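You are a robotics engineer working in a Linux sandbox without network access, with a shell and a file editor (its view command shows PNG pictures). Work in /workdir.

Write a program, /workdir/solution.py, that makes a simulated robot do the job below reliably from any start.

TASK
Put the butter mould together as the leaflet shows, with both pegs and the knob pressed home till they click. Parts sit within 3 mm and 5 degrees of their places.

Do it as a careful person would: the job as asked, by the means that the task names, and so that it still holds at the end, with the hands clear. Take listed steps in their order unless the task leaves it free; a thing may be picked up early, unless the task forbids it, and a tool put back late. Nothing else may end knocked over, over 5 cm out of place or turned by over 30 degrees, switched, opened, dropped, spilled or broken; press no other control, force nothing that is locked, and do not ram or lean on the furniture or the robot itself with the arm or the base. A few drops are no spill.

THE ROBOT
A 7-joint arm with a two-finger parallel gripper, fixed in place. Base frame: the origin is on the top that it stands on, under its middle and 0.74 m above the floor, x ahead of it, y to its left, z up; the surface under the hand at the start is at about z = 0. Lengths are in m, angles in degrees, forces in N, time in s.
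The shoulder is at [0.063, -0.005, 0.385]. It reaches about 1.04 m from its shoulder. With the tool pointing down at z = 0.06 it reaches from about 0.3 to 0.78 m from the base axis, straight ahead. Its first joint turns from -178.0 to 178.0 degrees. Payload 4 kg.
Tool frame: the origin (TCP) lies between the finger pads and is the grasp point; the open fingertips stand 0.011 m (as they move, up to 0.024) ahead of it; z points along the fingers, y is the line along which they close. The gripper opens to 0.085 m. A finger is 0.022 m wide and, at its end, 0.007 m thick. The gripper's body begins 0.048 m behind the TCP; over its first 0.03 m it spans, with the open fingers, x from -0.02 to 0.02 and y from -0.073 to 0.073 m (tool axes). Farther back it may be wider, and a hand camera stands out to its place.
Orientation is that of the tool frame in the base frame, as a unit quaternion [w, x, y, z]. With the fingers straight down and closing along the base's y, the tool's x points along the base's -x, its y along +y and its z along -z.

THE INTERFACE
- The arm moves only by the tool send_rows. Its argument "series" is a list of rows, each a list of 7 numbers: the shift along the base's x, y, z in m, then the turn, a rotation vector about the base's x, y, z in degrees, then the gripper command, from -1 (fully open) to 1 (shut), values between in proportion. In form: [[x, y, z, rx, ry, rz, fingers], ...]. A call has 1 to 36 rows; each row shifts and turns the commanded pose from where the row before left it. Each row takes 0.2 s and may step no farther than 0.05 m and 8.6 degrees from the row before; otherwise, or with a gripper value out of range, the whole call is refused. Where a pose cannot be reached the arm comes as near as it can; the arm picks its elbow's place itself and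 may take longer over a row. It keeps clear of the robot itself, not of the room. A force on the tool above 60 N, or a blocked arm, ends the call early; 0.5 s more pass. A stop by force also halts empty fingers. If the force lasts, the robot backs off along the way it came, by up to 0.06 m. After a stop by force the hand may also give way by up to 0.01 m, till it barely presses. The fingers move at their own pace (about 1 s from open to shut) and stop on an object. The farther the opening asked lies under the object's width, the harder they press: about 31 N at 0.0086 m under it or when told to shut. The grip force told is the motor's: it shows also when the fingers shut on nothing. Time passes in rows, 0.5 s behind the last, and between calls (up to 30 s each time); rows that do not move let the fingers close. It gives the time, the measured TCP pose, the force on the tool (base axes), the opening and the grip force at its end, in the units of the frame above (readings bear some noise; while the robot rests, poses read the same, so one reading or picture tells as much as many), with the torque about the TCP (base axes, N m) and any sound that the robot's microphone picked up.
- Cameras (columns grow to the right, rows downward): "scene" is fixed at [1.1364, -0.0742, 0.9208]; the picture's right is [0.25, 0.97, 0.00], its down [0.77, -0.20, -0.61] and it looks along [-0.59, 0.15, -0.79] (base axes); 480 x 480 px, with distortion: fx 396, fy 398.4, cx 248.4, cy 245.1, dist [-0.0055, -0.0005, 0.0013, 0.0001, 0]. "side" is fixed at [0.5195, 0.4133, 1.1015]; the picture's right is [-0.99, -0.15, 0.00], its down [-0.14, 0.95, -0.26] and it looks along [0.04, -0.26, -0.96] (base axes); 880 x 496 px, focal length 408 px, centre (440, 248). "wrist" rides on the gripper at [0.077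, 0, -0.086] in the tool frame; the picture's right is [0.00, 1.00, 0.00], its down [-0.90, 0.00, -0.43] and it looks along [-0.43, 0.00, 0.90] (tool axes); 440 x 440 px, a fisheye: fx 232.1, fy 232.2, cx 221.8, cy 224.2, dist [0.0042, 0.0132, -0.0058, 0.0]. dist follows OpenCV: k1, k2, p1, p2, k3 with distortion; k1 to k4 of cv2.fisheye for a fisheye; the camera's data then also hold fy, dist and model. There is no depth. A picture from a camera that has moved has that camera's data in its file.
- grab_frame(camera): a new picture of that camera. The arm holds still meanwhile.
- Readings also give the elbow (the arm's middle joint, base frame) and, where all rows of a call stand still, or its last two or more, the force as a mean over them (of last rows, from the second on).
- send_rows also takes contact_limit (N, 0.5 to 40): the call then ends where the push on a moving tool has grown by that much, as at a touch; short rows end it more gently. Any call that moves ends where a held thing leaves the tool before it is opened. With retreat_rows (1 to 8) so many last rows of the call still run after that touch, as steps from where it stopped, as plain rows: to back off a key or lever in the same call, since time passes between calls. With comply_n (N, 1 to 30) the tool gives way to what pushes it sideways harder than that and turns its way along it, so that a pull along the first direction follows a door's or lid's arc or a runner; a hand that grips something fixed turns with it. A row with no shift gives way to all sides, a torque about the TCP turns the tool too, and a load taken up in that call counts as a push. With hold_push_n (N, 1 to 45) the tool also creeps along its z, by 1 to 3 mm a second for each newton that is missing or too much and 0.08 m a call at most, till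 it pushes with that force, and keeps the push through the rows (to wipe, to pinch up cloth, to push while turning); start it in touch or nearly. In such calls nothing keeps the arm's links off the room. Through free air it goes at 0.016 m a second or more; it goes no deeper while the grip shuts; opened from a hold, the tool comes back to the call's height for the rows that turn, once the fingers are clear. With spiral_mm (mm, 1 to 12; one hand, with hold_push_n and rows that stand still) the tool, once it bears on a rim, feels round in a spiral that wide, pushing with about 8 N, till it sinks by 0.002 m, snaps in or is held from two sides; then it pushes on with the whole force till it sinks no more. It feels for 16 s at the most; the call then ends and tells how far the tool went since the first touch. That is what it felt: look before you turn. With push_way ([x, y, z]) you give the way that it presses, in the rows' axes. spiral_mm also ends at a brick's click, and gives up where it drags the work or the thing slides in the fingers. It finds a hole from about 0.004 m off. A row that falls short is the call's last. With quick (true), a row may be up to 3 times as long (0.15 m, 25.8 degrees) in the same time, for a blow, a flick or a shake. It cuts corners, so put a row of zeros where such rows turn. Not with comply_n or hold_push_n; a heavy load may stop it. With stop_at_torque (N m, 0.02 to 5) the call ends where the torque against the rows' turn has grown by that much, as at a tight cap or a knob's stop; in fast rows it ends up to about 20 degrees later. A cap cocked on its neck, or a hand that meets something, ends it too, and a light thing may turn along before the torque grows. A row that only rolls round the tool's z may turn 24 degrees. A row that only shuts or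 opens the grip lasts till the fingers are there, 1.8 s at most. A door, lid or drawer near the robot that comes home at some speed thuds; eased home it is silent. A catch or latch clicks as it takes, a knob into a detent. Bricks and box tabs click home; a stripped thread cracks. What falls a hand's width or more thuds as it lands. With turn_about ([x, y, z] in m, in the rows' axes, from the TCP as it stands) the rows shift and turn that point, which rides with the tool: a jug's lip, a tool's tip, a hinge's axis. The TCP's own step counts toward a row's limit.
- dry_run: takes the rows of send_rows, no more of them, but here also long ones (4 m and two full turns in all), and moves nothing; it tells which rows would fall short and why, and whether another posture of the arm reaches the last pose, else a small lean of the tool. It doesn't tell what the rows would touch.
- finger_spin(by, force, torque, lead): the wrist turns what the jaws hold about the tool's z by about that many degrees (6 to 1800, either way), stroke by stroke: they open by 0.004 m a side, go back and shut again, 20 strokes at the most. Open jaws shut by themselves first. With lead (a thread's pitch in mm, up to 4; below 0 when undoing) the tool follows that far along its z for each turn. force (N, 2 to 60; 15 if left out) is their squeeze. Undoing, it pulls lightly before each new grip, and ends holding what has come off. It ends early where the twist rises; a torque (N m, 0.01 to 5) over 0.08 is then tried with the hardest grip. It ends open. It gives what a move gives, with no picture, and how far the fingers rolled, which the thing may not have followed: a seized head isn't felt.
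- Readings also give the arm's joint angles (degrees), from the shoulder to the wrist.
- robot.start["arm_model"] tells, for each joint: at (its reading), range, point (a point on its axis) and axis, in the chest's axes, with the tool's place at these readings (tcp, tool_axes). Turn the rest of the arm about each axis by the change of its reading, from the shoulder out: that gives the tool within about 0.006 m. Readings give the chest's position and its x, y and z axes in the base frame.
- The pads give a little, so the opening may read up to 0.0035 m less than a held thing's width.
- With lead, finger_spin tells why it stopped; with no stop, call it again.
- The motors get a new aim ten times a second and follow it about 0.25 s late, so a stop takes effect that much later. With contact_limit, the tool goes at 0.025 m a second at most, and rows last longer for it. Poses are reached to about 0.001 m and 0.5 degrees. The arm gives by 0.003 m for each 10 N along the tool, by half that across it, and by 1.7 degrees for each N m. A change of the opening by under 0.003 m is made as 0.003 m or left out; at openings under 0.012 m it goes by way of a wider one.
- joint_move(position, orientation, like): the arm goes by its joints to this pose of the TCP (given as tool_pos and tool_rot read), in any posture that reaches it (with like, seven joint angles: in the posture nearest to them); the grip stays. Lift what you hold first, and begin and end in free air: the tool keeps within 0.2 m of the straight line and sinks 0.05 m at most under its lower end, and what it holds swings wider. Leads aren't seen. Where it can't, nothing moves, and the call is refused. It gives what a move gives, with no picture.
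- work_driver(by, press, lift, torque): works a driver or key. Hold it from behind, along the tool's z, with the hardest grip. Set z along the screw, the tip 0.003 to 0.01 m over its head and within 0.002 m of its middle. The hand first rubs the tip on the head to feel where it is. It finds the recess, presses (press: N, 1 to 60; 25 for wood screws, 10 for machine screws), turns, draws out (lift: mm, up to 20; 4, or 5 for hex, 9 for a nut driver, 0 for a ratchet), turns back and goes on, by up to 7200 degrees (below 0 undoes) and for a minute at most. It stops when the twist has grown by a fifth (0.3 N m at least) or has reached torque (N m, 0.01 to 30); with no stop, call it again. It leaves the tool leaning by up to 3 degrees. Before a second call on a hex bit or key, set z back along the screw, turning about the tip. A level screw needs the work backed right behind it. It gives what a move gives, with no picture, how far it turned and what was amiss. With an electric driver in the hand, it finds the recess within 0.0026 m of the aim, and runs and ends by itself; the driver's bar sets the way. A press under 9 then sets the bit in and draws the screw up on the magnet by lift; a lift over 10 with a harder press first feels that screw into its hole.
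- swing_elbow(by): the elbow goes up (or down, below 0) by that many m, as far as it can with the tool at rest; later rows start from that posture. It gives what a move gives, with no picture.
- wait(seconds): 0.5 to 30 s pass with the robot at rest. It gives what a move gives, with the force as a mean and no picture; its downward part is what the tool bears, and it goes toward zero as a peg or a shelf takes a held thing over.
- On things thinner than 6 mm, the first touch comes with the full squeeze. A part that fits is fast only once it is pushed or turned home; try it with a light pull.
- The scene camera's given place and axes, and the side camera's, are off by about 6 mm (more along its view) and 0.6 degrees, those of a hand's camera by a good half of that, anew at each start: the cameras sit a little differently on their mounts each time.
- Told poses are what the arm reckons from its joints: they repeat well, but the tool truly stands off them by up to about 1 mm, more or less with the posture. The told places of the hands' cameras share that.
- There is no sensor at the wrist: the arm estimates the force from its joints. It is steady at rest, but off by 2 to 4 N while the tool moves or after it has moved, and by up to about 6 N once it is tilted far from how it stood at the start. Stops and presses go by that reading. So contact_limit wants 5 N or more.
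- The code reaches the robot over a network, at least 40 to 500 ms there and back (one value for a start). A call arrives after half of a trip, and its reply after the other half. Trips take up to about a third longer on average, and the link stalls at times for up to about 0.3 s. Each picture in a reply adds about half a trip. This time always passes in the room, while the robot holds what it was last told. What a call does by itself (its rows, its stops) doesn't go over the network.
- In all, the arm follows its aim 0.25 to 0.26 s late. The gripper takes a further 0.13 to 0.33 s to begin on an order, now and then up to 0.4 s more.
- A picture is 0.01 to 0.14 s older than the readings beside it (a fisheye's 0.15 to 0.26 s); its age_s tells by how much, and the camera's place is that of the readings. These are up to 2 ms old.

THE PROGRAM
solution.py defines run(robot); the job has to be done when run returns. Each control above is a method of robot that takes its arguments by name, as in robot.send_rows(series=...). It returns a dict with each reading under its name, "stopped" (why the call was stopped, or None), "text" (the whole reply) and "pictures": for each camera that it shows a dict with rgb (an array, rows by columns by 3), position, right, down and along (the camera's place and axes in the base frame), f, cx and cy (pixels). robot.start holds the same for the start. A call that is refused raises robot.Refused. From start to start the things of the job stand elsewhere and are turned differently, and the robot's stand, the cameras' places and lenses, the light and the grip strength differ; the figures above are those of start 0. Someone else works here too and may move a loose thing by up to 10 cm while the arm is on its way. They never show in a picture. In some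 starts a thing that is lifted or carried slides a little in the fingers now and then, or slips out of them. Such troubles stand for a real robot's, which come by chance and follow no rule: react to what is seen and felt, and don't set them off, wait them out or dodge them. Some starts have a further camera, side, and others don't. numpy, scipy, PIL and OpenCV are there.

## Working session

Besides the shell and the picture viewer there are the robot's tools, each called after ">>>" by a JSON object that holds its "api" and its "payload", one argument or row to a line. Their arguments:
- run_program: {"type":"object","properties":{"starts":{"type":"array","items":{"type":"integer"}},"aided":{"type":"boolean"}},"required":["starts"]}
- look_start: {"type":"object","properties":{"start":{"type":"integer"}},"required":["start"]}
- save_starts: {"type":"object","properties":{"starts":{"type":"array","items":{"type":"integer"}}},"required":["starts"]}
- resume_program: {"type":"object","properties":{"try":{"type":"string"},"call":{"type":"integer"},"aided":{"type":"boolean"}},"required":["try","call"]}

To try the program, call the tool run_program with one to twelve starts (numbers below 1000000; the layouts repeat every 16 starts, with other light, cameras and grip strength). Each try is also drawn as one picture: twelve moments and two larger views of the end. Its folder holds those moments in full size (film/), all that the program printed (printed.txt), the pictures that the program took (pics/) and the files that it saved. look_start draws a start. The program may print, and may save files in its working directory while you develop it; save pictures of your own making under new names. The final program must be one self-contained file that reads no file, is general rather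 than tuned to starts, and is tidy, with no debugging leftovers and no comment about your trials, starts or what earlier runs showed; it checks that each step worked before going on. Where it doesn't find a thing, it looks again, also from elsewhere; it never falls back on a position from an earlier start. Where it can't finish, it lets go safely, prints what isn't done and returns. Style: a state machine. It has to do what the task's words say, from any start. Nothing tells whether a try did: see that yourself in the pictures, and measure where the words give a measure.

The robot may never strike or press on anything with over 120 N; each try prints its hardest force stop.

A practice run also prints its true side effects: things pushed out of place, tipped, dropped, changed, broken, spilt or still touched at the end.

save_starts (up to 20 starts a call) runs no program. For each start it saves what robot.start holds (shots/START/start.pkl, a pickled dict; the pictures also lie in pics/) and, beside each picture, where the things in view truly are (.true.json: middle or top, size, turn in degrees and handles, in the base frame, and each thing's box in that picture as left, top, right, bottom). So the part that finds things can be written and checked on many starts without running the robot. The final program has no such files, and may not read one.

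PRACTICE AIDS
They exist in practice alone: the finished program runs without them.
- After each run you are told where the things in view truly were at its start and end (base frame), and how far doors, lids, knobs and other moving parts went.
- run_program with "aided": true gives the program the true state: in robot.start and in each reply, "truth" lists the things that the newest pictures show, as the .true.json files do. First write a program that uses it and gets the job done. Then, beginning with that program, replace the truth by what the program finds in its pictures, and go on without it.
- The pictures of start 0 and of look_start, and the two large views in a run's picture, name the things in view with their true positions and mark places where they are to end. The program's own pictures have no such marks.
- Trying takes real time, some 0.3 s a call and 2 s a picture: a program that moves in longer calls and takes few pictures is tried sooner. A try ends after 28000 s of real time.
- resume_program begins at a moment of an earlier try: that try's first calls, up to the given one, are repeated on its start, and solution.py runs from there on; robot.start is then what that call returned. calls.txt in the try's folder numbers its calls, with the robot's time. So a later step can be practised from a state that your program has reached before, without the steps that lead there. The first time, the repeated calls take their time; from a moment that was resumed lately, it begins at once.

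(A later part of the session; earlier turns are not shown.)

```bash
cd /workdir; ls runs | tail -30; for r in runs/023_start53 runs/023_start63; do echo == $r; ls $r $r/pics | head -50; tail -20 $r/printed.txt | cut -c1-250; tail -5 $r/calls.txt | cut -c1-200; done
```

```text
017_start34
017_start47
018_start35
018_start36
019_start37
019_start38
020_start37
020_start38
021_start39
021_start40
021_start41
021_start42
022_start43
022_start44
022_start45
022_start46
022_start48
022_start49
022_start50
022_start51
023_start52
023_start53
023_start54
023_start55
023_start56
023_start57
023_start58
023_start59
023_start60
023_start63
== runs/023_start53
runs/023_start53:
calls.txt
film
film.png
log.txt
pics
printed.txt
solution.py

runs/023_start53/pics:
000_scene.json
000_scene.png
000_side.json
000_side.png
000_wrist.json
000_wrist.png
006_wrist.json
006_wrist.png
010_wrist.json
010_wrist.png
014_wrist.json
014_wrist.png
017_wrist.json
017_wrist.png
021_wrist.json
021_wrist.png
023_wrist.json
023_wrist.png
026_wrist.json
026_wrist.png
17 24.4 s grab_frame
18 26.7 s send_rows
19 26.7 s grab_frame
20 29.0 s send_rows
21 29.1 s grab_frame
== runs/023_start63
runs/023_start63:
calls.txt
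film
film.png
log.txt
pics
printed.txt
solution.py

runs/023_start63/pics:
000_scene.json
000_scene.png
000_side.json
000_side.png
000_wrist.json
000_wrist.png
005_wrist.json
005_wrist.png
008_wrist.json
008_wrist.png
012_wrist.json
012_wrist.png
015_wrist.json
015_wrist.png
019_wrist.json
019_wrist.png
021_wrist.json
021_wrist.png
024_wrist.json
024_wrist.png
16 22.3 s grab_frame
17 24.6 s send_rows
18 24.6 s grab_frame
19 26.9 s send_rows
20 27.1 s grab_frame
```

```bash
cd /workdir; wc -l src/*.py dev_tail.py; cat dev_tail.py; free -m
```

```text
   261 src/10_geom.py
   191 src/20_parts.py
   390 src/30_vision.py
   105 src/32_relief.py
   263 src/35_world.py
   141 src/40_arm.py
   266 src/45_plan.py
   526 src/50_job.py
   143 dev_tail.py
  2286 total


# ================= development hooks (not part of the final program)
import pickle as _pk, time as _time, os as _os, traceback as _tb
np.set_printoptions(precision=2, suppress=True, linewidth=220)
_LOG = []
_KINDS = {k.name: k for k in (BASE, LONG_SIDE, SHORT_END, BLOCK, PLUNGER, YOKE, COLLAR, PEG, KNOB, LEAFLET, RACK, BOARD)}
_TRUE = {'long side': 'long side', 'short end': 'short end', 'carved block': 'carved block', 'plunger': 'plunger', 'yoke': 'yoke', 'collar': 'stop collar', 'peg': 'yoke peg', 'knob': 'plunger knob'}
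def _draw(v, items, sc=2):
    im = cv2.resize(np.clip(v.image[..., ::-1], 0, 255).astype(np.uint8), None, fx=sc, fy=sc, interpolation=cv2.INTER_CUBIC)
    for th in items:
        l, n = visible_contour(v, th.kind.shape, th.T, [o for o in items if o is not th])
        for p in (v.project(apply(th.T, l)) + .5) * sc - .5:
            cv2.circle(im, (int(p[0] * 16), int(p[1] * 16)), 8, (0, 0, 255), -1, cv2.LINE_AA, 4)
    return im
def _d(T):
    d = pose_step(T); return np.r_[d[:3] * 1e3, np.degrees(d[3:])]
_run0, _init0 = Job.run, Job.__init__
def _init(self, robot):
    self.resumed = None
    if robot.start['time_s'] > 0.5:
        self.resumed = st = _pk.loads(_RESUME)
        robot.start = dict(robot.start, **{k: st['start'][k] for k in ('arm_model', 'chest position', 'pictures')})
    _init0(self, robot)
    if self.resumed:
        w = self.world; self.arm.set_datum(st['datum']); self.camera.__dict__.update(st['camera']); w.edges, w.rim = st['edges'], st['rim']
        w.mould.T, w.leaflet.T, w.boards[0].T, w.boards[1].T = st['fixed']
        for step in STEPS[:st['done']]: w.build_in([p for p in w.loose if p.kind is step.kind][0], step)
        w.loose = [Thing(_KINDS[n], T) for n, T in st['loose']]
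Job.__init__ = _init
Job.done = property(lambda self: len(STEPS) - len(self.world.todo))
def _run(self):
    log = open('log.txt', 'w'); shots = []; robot = self.robot; world = self.world
    def say(*a): print(*a, file=log, flush=True)
    send0, pic0, sp0, sm0, tr0, sh0, lo0, ip0 = self.arm.send, self.picture, self.sight_part, world.sight_mould, world.track, self.sight_hole, self.lower, self.in_place
    def send(series, **o):
        send0(series, **o); r = self.arm.reading
        extra = [l for l in r['text'].split('\n') if l and not l.startswith(('time_s', 'tool_', 'contact_', 'torque', 'gripper_', 'grasp_', 'joint a', 'elbow', 'chest', 'truth', 'mean force', 'joints allow', 'stops so far', 'stopped in row'))]
        if r['stopped'] or extra or 'hold_push_n' in o or not self.arm.arrived(self.arm.aim) or (len(series) == 1 and self.arm.grip == 1):
            say('    send', len(series), {k: v for k, v in o.items() if k != 'push_way'}, 't%.0f' % r['time_s'], 'z%.1f' % (r['tool_pos'][2] * 1e3), 'off', (self.arm.measured[:3, 3] - self.arm.aim[:3, 3]).round(4) * 1e3, 'F', np.array(r['contact_force']), 'w%.1f' % (r['gripper_width'] * 1e3), 'STOP ' + str(r['stopped']).replace('the force on the tool changed by as much as was asked', 'touch').replace('stopped in ', '').split('; the comm')[0][:120] if r['stopped'] else '', ' | '.join(extra)[:300])
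    g0 = robot.grab_frame; truth = [None]
    class R:
        Refused = robot.Refused
        def grab_frame(_, **k):
            r = g0(**k); t = r.get('truth'); truth[0] = t['things'] if isinstance(t, dict) else t; return r
    self.robot = R()
    def true_of(th):
        c = [t for t in truth[0] or [] if t['name'] == _TRUE.get(th.kind.name)]
        if not c or th.T is None: return ''
        t = min(c, key=lambda t: np.linalg.norm(t['centre'] - th.middle))
        return 'TRUE-est %s tilt %s/%.1f yaw %s/%.1f' % (((t['centre'] - th.middle) * 1e3).round(1), t.get('tilt'), angle(th.T[:3, 2], Z), t['yaw'], heading(th.T[:3, 0]))
    def picture():
        v = pic0(); v.truth = truth[0]; shots.append(v); return v
    def sight_part(view, doubt):
        ok = sp0(view, doubt); (ok or doubt or self.visits['align'] < 0) and say('    part', 'SLID' if ok else '', _d(inv(self.grip) @ self.plan.grip).round(1), true_of(self.part)); return ok
    def sight_mould(views):
        T = world.mould.T; ok = sm0(views); d = _d(inv(T) @ world.mould.T)[[0, 1, 2, 5]]
        if not ok or np.abs(d).max() > 0.7: say('    mould', ok, d)
        return ok
    def sight_hole(view):
        e = sh0(view); say('    hole', e[:2] * 1e3); return e
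    def lower(h, aside):
        r = lo0(h, aside); say('    lowered', aside[:2] * 1e3, 'to %.1f: %.1f' % (h * 1e3, r * 1e3)); return r
    def in_place(T):
        ok = ip0(T); a = self.step.kind.apart(T, world.mould.T @ self.step.T); a[0] < 0.03 and say('    in_place', ok, '%.1f mm %.1f deg' % (a[0] * 1e3, a[1]), true_of(Thing(self.step.kind, world.mould.T @ self.step.T))); return ok
    def track(th, *a, **k):
        m = th.middle; s = tr0(th, *a, **k)
        if th is self.part or s < 1 or np.linalg.norm(th.middle - m) > 0.005: say('    track', th.kind.name, '%.2f' % s, (th.middle * 1e3).round(0), 'by', ((th.middle - m) * 1e3).round(0), true_of(th) or 'tilt %.1f' % angle(th.T[:3, 2], Z))
        return s
    self.arm.send, self.picture, self.sight_part, world.sight_mould, world.track, self.sight_hole, self.lower, self.in_place = send, picture, sight_part, sight_mould, track, sight_hole, lower, in_place
    sw0, re0, sb0 = self.arm.swing, world.recognise, world.sight_boards
    def recognise(th, views, p, guesses):
        s, T = re0(th, views, p, guesses); th = Thing(th.kind, T); say('    recog %.2f' % s, 'spot', (p * 1e3).round(0), len(views), 'views', None if th.T is None else ((th.middle * 1e3).round(0), 'on mould', (apply(inv(world.mould.T), th.middle) * 1e3).round(0), 'up', th.T[2, :3].round(2)), true_of(th) or [((np.array(t['centre']) * 1e3).round(0), t.get('tilt')) for t in truth[0] or [] if t['name'] == _TRUE.get(th.kind.name)]); return s, T
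    def sight_boards(views, p):
        old = [b.T for b in world.boards]; sb0(views, p)
        for T, b in zip(old, world.boards):
            if T is not None and np.abs(_d(inv(T) @ b.T)).max() > 1.5: say('    board', b.kind.name, _d(inv(T) @ b.T)[[0, 1, 5]])
    world.recognise, world.sight_boards = recognise, sight_boards
    rng = np.random.default_rng(int(abs(robot.start['tool_pos'][1]) * 1e6 + robot.start['pictures']['wrist']['rgb'].sum() % 1000 if 'rgb' in robot.start['pictures']['wrist'] else 0)); phase = [None]; built = list(range(self.done))
    def forced(name):
        arm = self.arm
        if name == 'begin_step': phase[0] = rng.choice(['carry', 'mid', 'align', 'align', 'low']) if self.done in _DROP and rng.random() < _RATE else None
        if self.grip is None or name != {'carry': 'carry', 'mid': 'carry', 'align': 'align', 'low': 'align'}.get(phase[0]): return False
        say('FORCED DROP', phase[0]); trail.append('DROP-' + phase[0]); rows = np.zeros((2, 6))
        if phase[0] == 'mid':
            to = (world.mould.middle - self.part.middle) * (1, 1, 0); arm.rise(0.07); arm.line(moved(arm.aim, to * rng.uniform(0.2, 0.8))); rows[:, :3] = unit(to) * 0.02
        if phase[0] == 'low': arm.line(self.hover(self.step.depth + rng.uniform(0.006, 0.025)), 8 * MM)
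        phase[0] = None; arm.grip = min(1 - 2 * (arm.width + 0.006) / SPAN, 1) if arm.width < 0.078 else -1.0; arm.send(list(rows) + [np.zeros(6)] * 3); arm.aim = arm.measured
        if name == 'align': arm.rise(0.03)
        return True
    def swing(T, q):
        ok = sw0(T, q)
        if not ok or np.abs(self.arm.joints - q).max() > 15: say('    swing', ok, q.round(0), self.arm.joints, self.arm.reading['stopped'], 'w%.1f' % (self.arm.width * 1e3))
        return ok
    self.arm.swing = swing
    count = [0]; trail = []
    def wrapped(name):
        f = getattr(self, name)
        def g():
            t0 = _time.process_time()
            say(name, self.part.kind.name if self.part else '', 't%.1f' % self.arm.reading['time_s'], 'pic', count[0])
            if name == 'begin_step':
                trail.append('|')
                _pk.dump(dict(start={k: (robot.start[k] if k != 'pictures' else {'wrist': {q: robot.start[k]['wrist'][q] for q in ('position', 'right', 'down', 'along')}}) for k in ('arm_model', 'chest position', 'pictures')}, datum=self.arm.datum, camera=self.camera.__dict__, edges=world.edges, rim=world.rim, fixed=[t.T for t in (world.mould, world.leaflet, *world.boards)], done=self.done, loose=[(p.kind.name, p.T) for p in world.loose], time=self.arm.reading['time_s']), open('state%02d.pkl' % self.done, 'wb'))
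            elif self.visits[name] > 1 and name in ('survey', 'calibrate', 'locate', 'align', 'insert', 'press') or name in ('search', 'inspect', 'recover', 'lay_down', 'put_aside', 'give_up', 'seek_mould', 'make_room', 'drag'): trail.append(name)
            try:
                nxt = self.recover if forced(name) else f()
                if name == 'assess' and self.done in _DRAG and self.dropped and nxt is self.plan_grip and not self.visits['drag']: nxt = self.drag
                if name == 'end_step': built.append(self.done - 1)
                if _DROP and self.grip is None and nxt and (self.visits['search'] > 2 or self.visits['inspect'] > 7 or self.visits['make_room'] > 5 or self.visits['locate'] > 9) and name != 'end_step':
                    say('SKIP'); trail.append('SKIP'); nxt = self.give_up
            finally:
                for v in shots:
                    items = world.things()
                    if self.grip is not None: items = [t for t in items if t is not self.part] + [Thing(self.part.kind, v.tool @ inv(self.grip))]
                    _LOG.append(dict(n=count[0], state=name, jpg=cv2.imencode('.png', v.raw)[1], nominal=self.camera.nominal, focal=v.focal, centre=v.centre, dist=v.dist, tool=v.tool, opening=v.opening, mount=self.camera.mount, table=self.camera.table, grip=self.grip, plan_grip=self.plan and self.plan.grip, width=self.plan and self.plan.width, part=self.part and self.part.kind.name, placed=self.done, built=list(built), spot=self.spots[-1] if self.spots else None, things=[(t.kind.name, t.T) for t in items], truth=v.truth, edges=world.edges, rim=world.rim))
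                    count[0] += 1
                del shots[:]
            if name == 'plan_grip' and self.plan: say('    plan %.1f' % self.plan.cost, 'direct', len(self.plan.targets.poses) == self.plan.targets.final, 'w%.0f open %.0f' % (self.plan.width * 1e3, self.plan.opening * 1e3), 'tilt %.0f' % angle(self.plan.tool[:3, 2], -Z), 'tcp', (self.plan.grip[:3, 3] * 1e3).round(0))
            if name == 'carry' and self.stance and self.stance.tool is not None: say('    stance %.1f tilt %.0f early %.0f' % (self.stance.cost, angle(self.stance.tool[:3, 2], -Z), self.early * 1e3))
            if name == 'calibrate': say('    mount', _d(self.camera.mount), 'datum %.2f' % (self.arm.datum * 1e3), 'missing', [t.kind.name for t in [world.leaflet, *world.boards, *world.loose] if t.T is None])
            if name == 'align' and self.grip is not None: say('    held', true_of(self.part))
            if name == 'insert' and self.grip is not None: say('    at', _d(inv(world.mould.T @ self.goal) @ self.arm.measured @ inv(self.grip)).round(1))
            say('    cpu %.1f' % (_time.process_time() - t0)) if _time.process_time() - t0 > 6 else None
            if len(trail) > _TRAIL and name != 'give_up': return self.give_up
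            return nxt
        g.__name__ = name
        return g
    for name in _STATES: setattr(self, name, wrapped(name))
    if self.resumed: self.survey = self.begin_step
    try: _run0(self)
    except Exception: say(_tb.format_exc()); print(_tb.format_exc()[-600:])
    finally:
        _pk.dump(_LOG, open('log.pkl', 'wb')); print(' '.join(trail), 't%.0f' % self.arm.reading['time_s'])
Job.run = _run
_v0 = View.__init__
def _vi(self, picture, camera, tcp, opening):
    _v0(self, picture, camera, tcp, opening); self.raw = np.asarray(picture['rgb'], np.uint8); self.opening = opening
View.__init__ = _vi
_names = [n for n in Job.__dict__ if not n.startswith('_') and n != 'done']
_STATES = _names[_names.index('survey'):]
_DROP, _RATE, _DRAG = (), 1.0, ()
_TRAIL = 45
               total        used        free      shared  buff/cache   available
Mem:            3984         350        3360          13         504        3634
Swap:              0           0           0
```

```bash
cd /workdir; for r in runs/023_start53 runs/023_start63; do echo == $r; cat $r/printed.txt | cut -c1-250; cat $r/log.txt | cut -c1-250; ls -la --time-style=full-iso $r $r/pics | cut -c25-; done; head -12 runs/023_start52/log.txt | cut -c1-200; ls -la --time-style=full-iso runs/023_start*/log.txt
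```

```text
== runs/023_start53
survey  t0.0 pic 0


t    4096 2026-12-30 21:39:22.741434351 +0000 .
t    4096 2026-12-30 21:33:51.525449226 +0000 ..
t     421 1970-01-01 00:00:00.000000000 +0000 calls.txt
t    4096 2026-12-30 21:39:22.485434363 +0000 film
t 1118206 1970-01-01 00:00:00.000000000 +0000 film.png
t      19 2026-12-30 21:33:01.478522241 +0000 log.txt
t    4096 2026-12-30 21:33:33.985304807 +0000 pics
t       0 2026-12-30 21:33:00.927390561 +0000 printed.txt
t  121439 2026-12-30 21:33:00.656177300 +0000 solution.py



   4096 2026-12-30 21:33:33.985304807 +0000 .
   4096 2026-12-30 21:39:22.741434351 +0000 ..
    275 1970-01-01 00:00:00.000000000 +0000 000_scene.json
 349443 1970-01-01 00:00:00.000000000 +0000 000_scene.png
    198 1970-01-01 00:00:00.000000000 +0000 000_side.json
 554062 1970-01-01 00:00:00.000000000 +0000 000_side.png
    269 1970-01-01 00:00:00.000000000 +0000 000_wrist.json
 264978 1970-01-01 00:00:00.000000000 +0000 000_wrist.png
    273 1970-01-01 00:00:00.000000000 +0000 006_wrist.json
 271390 1970-01-01 00:00:00.000000000 +0000 006_wrist.png
    275 1970-01-01 00:00:00.000000000 +0000 010_wrist.json
 280804 1970-01-01 00:00:00.000000000 +0000 010_wrist.png
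    275 1970-01-01 00:00:00.000000000 +0000 014_wrist.json
 281199 1970-01-01 00:00:00.000000000 +0000 014_wrist.png
    275 1970-01-01 00:00:00.000000000 +0000 017_wrist.json
 284592 1970-01-01 00:00:00.000000000 +0000 017_wrist.png
    275 1970-01-01 00:00:00.000000000 +0000 021_wrist.json
 266285 1970-01-01 00:00:00.000000000 +0000 021_wrist.png
    274 1970-01-01 00:00:00.000000000 +0000 023_wrist.json
 269859 1970-01-01 00:00:00.000000000 +0000 023_wrist.png
    272 1970-01-01 00:00:00.000000000 +0000 026_wrist.json
 265406 1970-01-01 00:00:00.000000000 +0000 026_wrist.png
== runs/023_start63
survey  t0.0 pic 0


t   4096 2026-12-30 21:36:44.613441453 +0000 .
t   4096 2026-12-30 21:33:51.525449226 +0000 ..
t    401 1970-01-01 00:00:00.000000000 +0000 calls.txt
t   4096 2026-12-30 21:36:44.453441460 +0000 film
t 916968 1970-01-01 00:00:00.000000000 +0000 film.png
t     19 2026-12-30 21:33:03.241223701 +0000 log.txt
t   4096 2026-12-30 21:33:32.967146442 +0000 pics
t      0 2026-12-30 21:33:02.694754163 +0000 printed.txt
t 121439 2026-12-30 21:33:02.416400757 +0000 solution.py



   4096 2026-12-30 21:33:32.967146442 +0000 .
   4096 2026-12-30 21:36:44.613441453 +0000 ..
    277 1970-01-01 00:00:00.000000000 +0000 000_scene.json
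 335474 1970-01-01 00:00:00.000000000 +0000 000_scene.png
    198 1970-01-01 00:00:00.000000000 +0000 000_side.json
 686446 1970-01-01 00:00:00.000000000 +0000 000_side.png
    267 1970-01-01 00:00:00.000000000 +0000 000_wrist.json
 270381 1970-01-01 00:00:00.000000000 +0000 000_wrist.png
    273 1970-01-01 00:00:00.000000000 +0000 005_wrist.json
 269624 1970-01-01 00:00:00.000000000 +0000 005_wrist.png
    275 1970-01-01 00:00:00.000000000 +0000 008_wrist.json
 267148 1970-01-01 00:00:00.000000000 +0000 008_wrist.png
    275 1970-01-01 00:00:00.000000000 +0000 012_wrist.json
 262010 1970-01-01 00:00:00.000000000 +0000 012_wrist.png
    274 1970-01-01 00:00:00.000000000 +0000 015_wrist.json
 264750 1970-01-01 00:00:00.000000000 +0000 015_wrist.png
    273 1970-01-01 00:00:00.000000000 +0000 019_wrist.json
 251200 1970-01-01 00:00:00.000000000 +0000 019_wrist.png
    274 1970-01-01 00:00:00.000000000 +0000 021_wrist.json
 259271 1970-01-01 00:00:00.000000000 +0000 021_wrist.png
    275 1970-01-01 00:00:00.000000000 +0000 024_wrist.json
 258770 1970-01-01 00:00:00.000000000 +0000 024_wrist.png
survey  t0.0 pic 0
    cpu 56.8
calibrate  t33.6 pic 7
    mount [ 0.08  0.7  -3.56 -0.1   0.15  0.19] datum -0.47 missing []
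begin_step  t89.9 pic 13
choose  t89.9 pic 13
locate carved block t89.9 pic 13
    track carved block 1.39 [385. 255.  18.] by [ 1. -0.  1.] TRUE-est [0.2 0.4 0. ] tilt 0/0.0 yaw 130.0/130.3
assess carved block t103.9 pic 15
plan_grip carved block t103.9 pic 15
    plan 4.0 direct True w51 open 58 tilt 0 tcp [-28.   0.  32.]
approach carved block t103.9 pic 15
-rw-r--r-- 1 agent agent 14711 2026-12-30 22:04:09.898526655 +0000 runs/023_start52/log.txt
-rw-r--r-- 1 agent agent    19 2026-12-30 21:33:01.478522241 +0000 runs/023_start53/log.txt
-rw-r--r-- 1 agent agent 19528 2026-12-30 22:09:49.395552282 +0000 runs/023_start54/log.txt
-rw-r--r-- 1 agent agent 18969 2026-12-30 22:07:54.920887926 +0000 runs/023_start55/log.txt
-rw-r--r-- 1 agent agent 16284 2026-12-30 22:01:50.434087899 +0000 runs/023_start56/log.txt
-rw-r--r-- 1 agent agent 14571 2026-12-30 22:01:26.933545716 +0000 runs/023_start57/log.txt
-rw-r--r-- 1 agent agent 15722 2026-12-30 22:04:00.849078612 +0000 runs/023_start58/log.txt
-rw-r--r-- 1 agent agent 14341 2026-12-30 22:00:35.131923378 +0000 runs/023_start59/log.txt
-rw-r--r-- 1 agent agent 14940 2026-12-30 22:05:00.977208392 +0000 runs/023_start60/log.txt
-rw-r--r-- 1 agent agent    19 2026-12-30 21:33:03.241223701 +0000 runs/023_start63/log.txt
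```

```bash
cd /workdir; cat src/50_job.py
```

```text
# ---------------------------------------------------------------- the job

SURVEY = ((0.45, -45, 0.38), (0.52, -25, 0.38), (0.56, -5, 0.35), (0.45, 15, 0.33), (0.38, 40, 0.33), (0.36, 62, 0.33),
          (0.38, 84, 0.33))
PATIENCE = 15


class Job:
    """The state machine: each state is a method that does one thing, checks it, and gives the next state."""

    def __init__(self, robot):
        self.robot, self.arm = robot, Arm(robot)
        self.camera, self.world = Camera(robot.start["pictures"]["wrist"], self.arm.measured), World()
        self.planner = Planner(self.world, self.arm.kinematics)
        self.visits = collections.Counter()
        self.step = self.part = self.plan = self.stance = self.views = None
        self.grip = self.likeness = self.goal = None
        self.early, self.entry = 0.0, np.zeros(3)
        self.shunned, self.spots, self.hunches = [], [], []
        self.misses, self.presses, self.dropped = 0, 0, False

    def run(self):
        state = self.survey
        while state:
            self.visits[state.__name__] += 1
            state = self.give_up() if self.visits[state.__name__] > PATIENCE else state()

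    # ---- looking

    def picture(self):
        shot = self.robot.grab_frame(camera="wrist")["pictures"]["wrist"]
        view = View(shot, self.camera, self.arm.measured[:3, 3], self.arm.width)
        return view if self.world.edges is None else self.world.screen(view)

    def vantage(self, p, distance, aside=0.0, yaw=0.0, pitch=0.0):
        """A free tool pose from which the camera sees p at about this distance, turned so if it can be."""
        azimuth = heading(p - self.arm.kinematics.shoulder)
        options = []
        for more, swing, lean in itertools.product((0, 0.04, 0.08), (0, 45, -45, 90, -90), (0, 15, -15, 30)):
            R = tool_pose((0, 0, 0), azimuth + 180 + yaw + swing, pitch + lean)[:3, :3]
            T = pose(R, p - R @ (self.camera.nominal[:3, 3] + (distance + more) * unit((-0.15, aside, 1))))
            options.append((self.arm.kinematics.strain(T) + more / 0.02 + abs(swing) / 45 + abs(lean) / 20, T))
        for cost, T in sorted(options, key=lambda option: option[0]):
            if np.isfinite(cost) and self.planner.clearance([T], SPAN) > 0.02:
                return T
        return None

    def look_from(self, poses):
        return [self.picture() for T in poses if T is not None and self.travel(T)]

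    def look_at(self, p, distance=0.19):
        """Two views of a spot, from either side; each new look at it is taken from somewhere else."""
        yaw = (0, 40, -40, 80, -80)[(self.visits["locate"] - 1) % 5]
        return self.look_from([self.vantage(p, distance, aside, yaw) for aside in (-0.28, 0.28)])

    def look_round(self):
        """Views of the whole table, from a little elsewhere each time."""
        by = (0, 1, -1)[(self.visits["survey"] + self.visits["search"] - 1) % 3]
        return self.look_from([self.arm.kinematics.outward(radius + 0.05 * by, azimuth + 8 * by, height)
                               for radius, azimuth, height in SURVEY])

    def sight_part(self, view, doubt):
        """Follows the part's slides in the fingers and tells whether it slid; with `doubt` its seat is fitted anew."""
        kind, seat = self.part.kind, inv(self.grip)
        pads = (fingertip(self.plan.width) - 8 * MM) * Z
        slide = self.likeness.slide(view, pads, knocked=self.misses and not kind.round)
        if slide is not None:
            seat = slide @ seat
            self.likeness = Likeness(view, kind, seat)
        if doubt:
            leeway = spread(0.25 * doubt, 0.15, 0.15 * doubt, 0.15, 0.2 * doubt, 0.3)
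            seat = fit(kind.shape, seat, [view.from_hand()], [], frame_at(pads), leeway, (3 + doubt / 2, 3, 2.5, 2.5))[0]
        self.grip, self.part.T = inv(seat), self.arm.measured @ seat
        return slide is not None

    def sight_hole(self, view):
        """Where the yoke's hole for the peg is, counted from its proper place."""
        yoke = self.world.mould.T @ next(step.T for step in STEPS if step.kind is YOKE)
        hole, found = np.r_[self.step.T[:2, 3], 12 * MM], [(0.35, yoke)]
        for pivot, degrees in itertools.product((0 * hole, -hole), (0, 1.5, -1.5, 3, -3, 5, -5)):
            T = yoke @ frame_at(pivot) @ spin(Z, degrees) @ frame_at(-pivot)
            T, support = fit(YOKE.shape, T, [view], [self.part], T, spread(1, 1, 0.05, 0.02, 0.02, 1), (6, 5, 4, 3, 2.5, 2.5))
            found.append((support - 0.01 * abs(degrees), T))
        return (apply(max(found, key=lambda entry: entry[0])[1], hole) - apply(yoke, hole)) * (1, 1, 0)

    def in_place(self, T):
        distance, degrees = self.step.kind.apart(T, self.world.mould.T @ self.step.T)
        return distance < 2.4 * MM and degrees < (1.5 if self.step.kind is YOKE else 4)

    def verdict(self):
        """The state that follows if the part is home, or stands in its place ready to be pressed; else None."""
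        part, step = self.part, self.step
        rise = part.middle[2] - apply(step.T, step.kind.middle)[2]
        if step.clicks and self.presses < 2 and rise < step.depth - 4 * MM and self.in_place(moved(part.T, -rise * Z)):
            return self.press
        return self.end_step if self.in_place(part.T) and not (step.clicks and rise > 1.5 * MM) else None

    # ---- moving

    def holding(self):
        return self.grip is not None and -5 * MM < self.arm.width - self.plan.width < 4 * MM

    def travel(self, T):
        """Takes the hand, with what it holds, to T by a safe way."""
        arm = self.arm
        points, but = hand(round(arm.width / MM))[1][::2], []
        if self.grip is not None:
            points, but = np.r_[points, apply(inv(self.grip), self.part.kind.skin[::3])], [self.part]
        if arm.kinematics.solve(T) is None:
            return False
        up, postures, over = self.planner.route(arm.aim, arm.joints, T, points, *but)
        there = apart(arm.aim, up)[0] < 2 * MM or arm.line(up, 0.025)
        for q in postures:
            there = there and arm.swing(over if q is postures[-1] else arm.kinematics.forward(q), q)
        return there and arm.follow([T] if postures else [over, T], 0.025)

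    def hover(self, height):
        """The tool pose that holds the part this high over its place."""
        return self.world.mould.T @ shift(z=height) @ self.goal @ self.grip

    def height(self):
        """How high over its place the held part stands."""
        return self.arm.measured[2, 3] - self.hover(0)[2, 3]

    def lower(self, height, aside):
        """Lets the part down, this far to one side of its place, till it is at the height or meets something."""
        self.arm.line(moved(self.hover(self.height()), aside), 1.6 * MM)
        self.arm.line(moved(self.hover(height), aside), 1.6 * MM, contact_limit=8)
        return self.height()

    def thread(self, height, aside, enough):
        """Lowers a round part, and tries round about till it is low enough."""
        hops = ring(2.5, 0, 8) if self.misses else ring(1.3, 0, 6)
        reached = self.lower(height, aside)
        for hop in hops * MM:
            if reached < enough or not self.holding():
                break
            self.arm.rise(2.5 * MM)
            reached = self.lower(height, aside + hop)
        return reached < enough

    def let_go(self, opening):
        arm = self.arm
        self.part.T = arm.measured @ inv(self.grip)
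        arm.jaws(opening)
        self.grip = None
        arm.line(arm.aim @ shift(z=-BACK), 8 * MM)
        arm.jaws(SPAN)

    # ---- states

    def survey(self):
        """Looks over the table and finds the mould and the parts."""
        arm, world, camera = self.arm, self.world, self.camera
        camera.forget()
        arm.rise(max(0.4 - arm.aim[2, 3], 0), 0.02)
        views = self.look_round()
        if len(views) < 3:
            return self.survey
        camera.learn_colour(views)
        chart = Chart(views, world.LOW, world.HIGH, 6 * MM)
        world.learn_table(chart)
        world.find(world.leaflet, chart)
        views = [world.screen(view) for view in views]
        world.mould.T = None
        world.find(world.mould, world.chart(views))
        if world.mould.T is None:
            return self.survey
        world.mould.T = calibrate(camera, BASE.shape, world.mould.T, views)
        chart = world.chart(views)
        world.find_boards(chart)
        for part in world.loose:
            part.T = None
        for part in world.loose:
            world.find(part, chart)
        return self.calibrate

    def calibrate(self):
        """Looks at the base from all round, to learn just where it stands and how the camera sits on the hand."""
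        mould, camera = self.world.mould, self.camera
        known = camera.mount, camera.doubt
        views = self.look_from([self.vantage(mould.middle, 0.2, 0, yaw, pitch)
                                for yaw, pitch in ((-120, 0), (-80, 35), (-20, -30), (20, 0), (80, 35), (120, 0))])
        T = calibrate(camera, BASE.shape, mould.T, views, height=0.7)
        steady = spread(0.3, 0.3, 0.3, 0.05, 0.05, 0.1)
        fits = [fit(BASE.shape, T, [view], [], T, steady, (4, 3, 3)) for view in views]
        if len(views) > 2 and all(support > 0.4 and apart(T, U)[0] < 2.5 * MM for U, support in fits):
            self.arm.set_datum(T[2, 3])
            mould.T = moved(T, -T[2, 3] * Z)
            return self.begin_step
        camera.mount, camera.doubt = known
        return self.calibrate if self.world.sight_mould(views[-1:]) else self.survey

    def begin_step(self):
        if not self.world.todo:
            return self.finish
        self.visits.clear()
        self.step, self.presses, self.dropped, self.arm.clicked = self.world.todo[0], 0, False, False
        self.shunned, self.spots, self.hunches = [], [], []
        return self.choose

    def choose(self):
        self.part = min((part for part in self.world.loose if part.kind is self.step.kind),
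                        key=lambda part: np.inf if part.T is None else np.linalg.norm(part.middle[:2]))
        return self.search if self.part.T is None else self.locate

    def locate(self):
        """Takes a close look at the part where it was last seen."""
        part, spot = self.part, self.part.middle
        self.views = self.look_at(spot)
        score = self.world.track(part, self.views, closely=True, anyhow=self.dropped) if self.views else 0.0
        if score < SURE:
            self.spots.append(part.middle)
            return self.inspect
        return self.locate if np.linalg.norm(part.middle - spot) > 0.04 else self.assess

    def inspect(self):
        """Looks from all round at the spot where the part should be, to find it there however it lies."""
        world, part, step, spot = self.world, self.part, self.step, self.spots[-1][:2]
        top = max(world.mould.kind.corners[:, 2].max(), apply(step.T, step.kind.corners)[:, 2].max())
        spot = np.r_[spot, 0.6 * top if np.linalg.norm(spot - world.mould.middle[:2]) < 0.12 else 0.02]
        self.views = self.look_from([self.vantage(spot, 0.21, 0.38 * aside, 0, 21 * pitch)
                                     for aside, pitch, _ in ring(1, 0, 6) @ turn(Z, 25 * self.visits["inspect"])])
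        guesses, part.T = [] if part.T is None else [part.T], None
        if len(self.views) < 3:
            return self.search
        if world.mould.distance(spot) < 0.08:
            world.sight_mould(self.views)
        world.sight_boards(self.views, spot)
        score, T = world.recognise(part, self.views, spot, guesses)
        if T is None:
            return self.search
        if score < LIKELY and not any(np.all(np.array(part.kind.apart(T, U)) < (4 * MM, 6)) for U in self.hunches):
            self.hunches.append(T)
            return self.search
        part.T = T
        if np.linalg.norm(part.middle[:2] - spot[:2]) > 0.06:
            self.spots.append(part.middle)
            return self.inspect
        return self.assess

    def assess(self):
        """Sees whether the part is in its place already; if not, notes what lies round it."""
        world, part = self.world, self.part
        if world.mould.distance(part.middle) < part.kind.radius + 0.04:
            world.sight_mould(self.views)
        if part.kind is self.step.kind and self.verdict():
            return self.verdict()
        world.sight_boards(self.views, part.middle)
        for other in world.loose:
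            if other is not part and other.T is not None and other.distance(part.middle) < part.kind.radius + 0.04:
                world.track(other, self.views)
        return self.plan_grip

    def search(self):
        """Looks over the whole table for the parts that are not where they were."""
        world, views = self.world, self.look_round()
        if not views:
            return self.search
        chart = world.chart(views)
        for part in world.loose:
            if part.T is not None and world.judge(part.kind, part.T, views, NEARBY, but=[part])[0] < 0.6:
                part.T = None
        for part in sorted(world.loose, key=lambda part: part is self.part):
            if part.T is None:
                world.find(part, chart, anyhow=part is self.part)
        if self.part.T is not None and all(np.linalg.norm(self.part.middle[:2] - p[:2]) > 0.03 for p in self.spots):
            return self.locate
        self.part.T = self.hunches[-1] if self.hunches and self.visits["search"] % 2 else None
        self.spots.append(world.suspect(self.part.kind, chart, self.spots) if self.part.T is None else self.part.middle)
        return self.inspect

    def plan_grip(self):
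        self.plan = self.planner.choose_grip(self.part, self.step, self.shunned)
        return self.approach if self.plan else self.make_room

    def make_room(self):
        """After a second look, turns to the neighbour that is most in the way of a part that can't be taken."""
        if self.visits["make_room"] == 1:
            return self.locate
        skin = apply(self.part.T, self.part.kind.skin)
        gaps = {other: other.distance(skin).min() for other in self.world.things(self.part) if other.kind.holds}
        for other in sorted(gaps, key=gaps.get):
            if gaps[other] < 0.025 and self.planner.choose_grip(other, self.step):
                self.part = other
                return self.locate
        return self.drag

    def drag(self):
        """Draws a part that can't be gripped toward open ground, with the shut fingertips resting on it."""
        arm, part = self.arm, self.part
        tool, way = self.planner.choose_drag(part) or (None, None)
        if tool is None or not self.travel(moved(tool, 0.05 * Z)):
            return self.locate
        arm.jaws(0)
        arm.line(moved(tool, 0.015 * Z))
        arm.line(moved(tool, -5 * MM * Z), 2 * MM, contact_limit=5)
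        start, resting = arm.aim, arm.force
        for _ in range(round(np.linalg.norm(way) / 0.01)):
            arm.push_down(7, slide=0.01 * unit(way))
            if np.linalg.norm((arm.force - resting)[:2]) > 14:
                break
        part.T = moved(part.T, (arm.aim - start)[:3, 3])
        arm.rise(0.06)
        arm.jaws(SPAN)
        self.dropped = True
        self.spots.append(part.middle)
        return self.inspect

    def approach(self):
        """Brings the hand before the part, and makes sure that the part is still there."""
        world, part, plan = self.world, self.part, self.plan
        if not self.travel(plan.tool @ shift(z=-BACK)):
            self.shunned.append(plan.grip)
            return self.locate
        view, others = self.picture(), world.near(part.middle, part.kind.radius + 0.08, part)
        T, support = fit(part.kind.shape, part.T, [view], [other for other in others if other.kind.colour != "slate"],
                         frame_at(part.middle), spread(1, 1, 0.03, 0.02, 0.02, 1), (6, 5, 4, 3, 2.5, 2.5))
        by_mould = world.mould.distance(apply(T, part.kind.skin)).min() < 0.015
        colour = max(colour_match(part.kind, T, [view], others), 0.55 if by_mould else 0.3)
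        if support + colour < LIKELY or part.kind.apart(T, part.T)[0] > 3.5 * MM:
            self.shunned += [plan.grip] * (self.visits["approach"] > 1)
            return self.locate
        self.plan, part.T = plan._replace(tool=T @ inv(part.T) @ plan.tool), T
        return self.grasp

    def grasp(self):
        arm, plan = self.arm, self.plan
        arm.jaws(plan.opening)
        there = arm.line(plan.tool @ shift(z=-0.045)) and arm.line(plan.tool, 3 * MM, contact_limit=8)
        if there or np.linalg.norm(arm.measured[:3, 3] - plan.tool[:3, 3]) < 1.5 * MM:
            arm.jaws(0)
            self.grip = plan.grip
            if self.holding():
                return self.lift
            self.grip = None
            arm.jaws(plan.opening)
        self.shunned.append(plan.grip)
        arm.line(plan.tool @ shift(z=-BACK), 8 * MM)
        arm.jaws(SPAN)
        return self.locate

    def lift(self):
        arm = self.arm
        self.likeness, self.misses = Likeness(self.picture(), self.part.kind, inv(self.grip)), 0
        if not (arm.rise(0.024, 4 * MM) and arm.rise(0.05) and self.holding()):
            return self.recover
        self.sight_part(self.picture(), doubt=3 if self.dropped else 1)
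        return self.carry

    def carry(self):
        """Takes the part to high over its place if the grip will do there, and else turns to laying it down."""
        mould, step, targets = self.world.mould, self.step, self.plan.targets
        ways = self.planner.ways(self.part, step)
        for targets in itertools.chain([targets] * (len(targets.poses) > targets.final), ways):
            self.stance = self.planner.put(self.part, self.grip, self.plan.width, targets)
            if self.stance.tool is not None:
                break
        else:
            return self.put_aside
        if self.stance.target >= targets.final:
            return self.lay_down
        release = inv(targets.mould) @ self.stance.tool @ inv(self.grip)
        self.early = apply(release, step.kind.middle)[2] - apply(step.T, step.kind.middle)[2]
        self.goal = shift(z=-self.early) @ release
        overhead = mould.kind.corners[:, 2].max() - step.T[2, 3]
        return self.align if self.travel(self.hover(max(step.depth + 0.045, overhead + 0.02))) else self.recover

    def align(self):
        """Comes down over the place by stages, looking each time at the part in the fingers and at the mould."""
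        arm, world, step = self.arm, self.world, self.step
        for above in (0.025, 0.009, 0.004):
            if not self.holding():
                return self.recover
            view, before = self.picture(), world.mould.T
            slid = self.sight_part(view, doubt=3 if self.misses and above > 0.02 else 0)
            if not world.sight_mould([view]):
                return self.seek_mould
            if slid or apart(before, world.mould.T)[0] > 8 * MM:
                return self.carry if self.visits["align"] % 4 else self.put_aside
            if step.kind is PEG and above > 0.005:
                self.entry = self.sight_hole(view)
            if not arm.line(self.hover(step.depth + above), 8 * MM):
                return self.recover
        return self.insert

    def seek_mould(self):
        """Looks for the mould from high above, with the part in the hand."""
        world = self.world
        views = self.look_from([self.vantage(world.mould.middle, 0.3, aside, 40 * self.visits["seek_mould"] - 60)
                                for aside in (-0.3, 0.3)])
        if not self.holding():
            return self.recover
        for view in views:
            view.free &= ~view.silhouette(self.part.kind.shape.pieces, view.tool @ inv(self.grip), 3)
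            view.clear &= view.free
        self.part.T = self.arm.measured @ inv(self.grip)
        return self.carry if views and world.sight_mould(views) else self.seek_mould

    def insert(self):
        """Lets the part down into its place, feeling for the way where it catches."""
        arm, step, centre = self.arm, self.step, np.zeros(3)
        bottom = self.early or -3 * MM
        enough = max(self.early, {PEG: 12 * MM, KNOB: 6 * MM}.get(step.kind, 0)) + 2.5 * MM
        if step.kind is PEG:
            inside = (self.thread(step.depth - 8 * MM, self.entry, step.depth - 6 * MM)
                      and self.thread(bottom, centre, enough))
        elif step.kind.round:
            inside = self.thread(bottom, centre, enough)
        else:
            if self.lower(bottom, centre) > enough and self.holding():
                arm.push_down(10, spiral_mm=3)
                if enough < self.height() < step.depth - 3 * MM:
                    self.lower(bottom, centre)
            inside = self.height() < enough
        if not self.holding():
            return self.recover
        if inside:
            return self.release
        self.misses += 1
        arm.rise(step.depth + 0.04 - self.height(), 5 * MM)
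        return self.align if self.misses < 2 else self.put_aside

    def release(self):
        """Centres a part that has play in its place, and lets go."""
        if self.step.kind in (PLUNGER, YOKE):
            height = max(min(self.height(), 0.5 * MM) + 0.5 * MM, self.early)
            for _ in range(2):
                self.arm.line(self.hover(height), 1 * MM)
        self.let_go(self.stance.opening)
        self.presses = 0
        return self.check

    def press(self):
        """Presses the part home with the shut fingertips, harder and harder till it clicks."""
        arm, step, mould = self.arm, self.step, self.world.mould
        top = apply(mould.T @ step.T, (0, 0, step.kind.corners[:, 2].max() + fingertip(0)))
        tools = [tool_pose(top, heading(mould.T[:3, 0]) + yaw) for yaw in range(0, 360, 30)]
        tool = min(tools, key=lambda T: arm.kinematics.strain(T) + crowding(self.planner.clearance([T], 0, self.part))
                   + 0.002 * angle(T[:3, 0], arm.aim[:3, 0]))
        if not self.travel(moved(tool, 0.05 * Z)):
            return self.press
        self.presses += 1
        arm.jaws(0)
        arm.line(moved(tool, 0.022 * Z))
        arm.line(moved(tool, -0.03 * Z), 1.5 * MM, contact_limit=20)
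        for force in (30, 45, 45):
            if not arm.clicked:
                arm.push_down(force)
        for height in (0.03, 0.05):
            arm.line(moved(tool, height * Z), 8 * MM)
        arm.jaws(SPAN)
        return self.check

    def check(self):
        """Looks whether the part sits in its place, home or ready to be pressed; in doubt it is looked at more closely."""
        world, step, part = self.world, self.step, self.part
        if step.clicks and self.arm.clicked:
            return self.end_step if self.presses else self.press
        view, found = self.picture(), []
        world.sight_mould([view])
        for rise in np.arange(0, step.depth - 4 * MM, 2.5 * MM) if step.clicks else [0]:
            T = world.mould.T @ shift(z=rise) @ step.T
            found.append(fit(step.kind.shape, T, [view], [world.mould], frame_at(apply(T, step.kind.middle)),
                             spread(1, 1, 0.5, 0.7, 0.7, 1), (6, 5, 4, 3, 2.5, 2.5)))
        part.T, support = max(found, key=lambda entry: entry[1])
        if support > 0.4 and self.verdict():
            return self.verdict()
        self.dropped = True
        self.spots.append(part.middle)
        return self.inspect

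    def end_step(self):
        self.world.build_in(self.part, self.step)
        return self.begin_step

    def put_aside(self):
        """Chooses where to lay a part that won't go into its place as it is held."""
        self.stance = self.planner.put_down(self.part, self.grip, self.plan.width)
        return self.give_up if self.stance.tool is None else self.lay_down

    def lay_down(self):
        """Lays the part on a free spot of the table, to take it up anew or to have it out of the way."""
        arm, stance = self.arm, self.stance
        if not (self.travel(moved(stance.tool, 0.03 * Z)) and self.holding()):
            return self.recover
        arm.line(moved(stance.tool, -0.02 * Z), 2 * MM, contact_limit=6)
        self.let_go(stance.opening)
        self.dropped = True
        return self.locate if self.part.kind is self.step.kind else self.choose

    def recover(self):
        """Goes on after a move that fell short, or looks for a part that has left the fingers."""
        arm, part = self.arm, self.part
        part.T = arm.measured @ inv(self.grip)
        arm.jaws(0)
        if self.holding():
            arm.rise(0.02)
            return self.carry if self.visits["recover"] % 3 else self.put_aside
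        self.spots.append(part.middle)
        self.grip, self.dropped, part.T = None, True, None
        clear = moved(arm.aim, 0.06 * Z)
        if not arm.line(clear, 0.01):
            arm.line(clear, 0.01)
        arm.jaws(SPAN)
        return self.inspect

    def finish(self):
        self.arm.rise(0.08)
        print("The butter mould is put together.")

    def give_up(self):
        """Sets down what the hand holds, clears the hand, and tells what is left to do."""
        arm = self.arm
        if self.holding():
            stance = self.planner.put_down(self.part, self.grip, self.plan.width)
            if stance.tool is not None:
                self.travel(moved(stance.tool, 0.03 * Z))
            arm.rise(-arm.aim[2, 3], 4 * MM, contact_limit=6)
            self.let_go(self.plan.opening)
        arm.rise(0.08)
        print("Not done:", ", ".join(step.kind.name for step in self.world.todo))


def run(robot):
    Job(robot).run()
```

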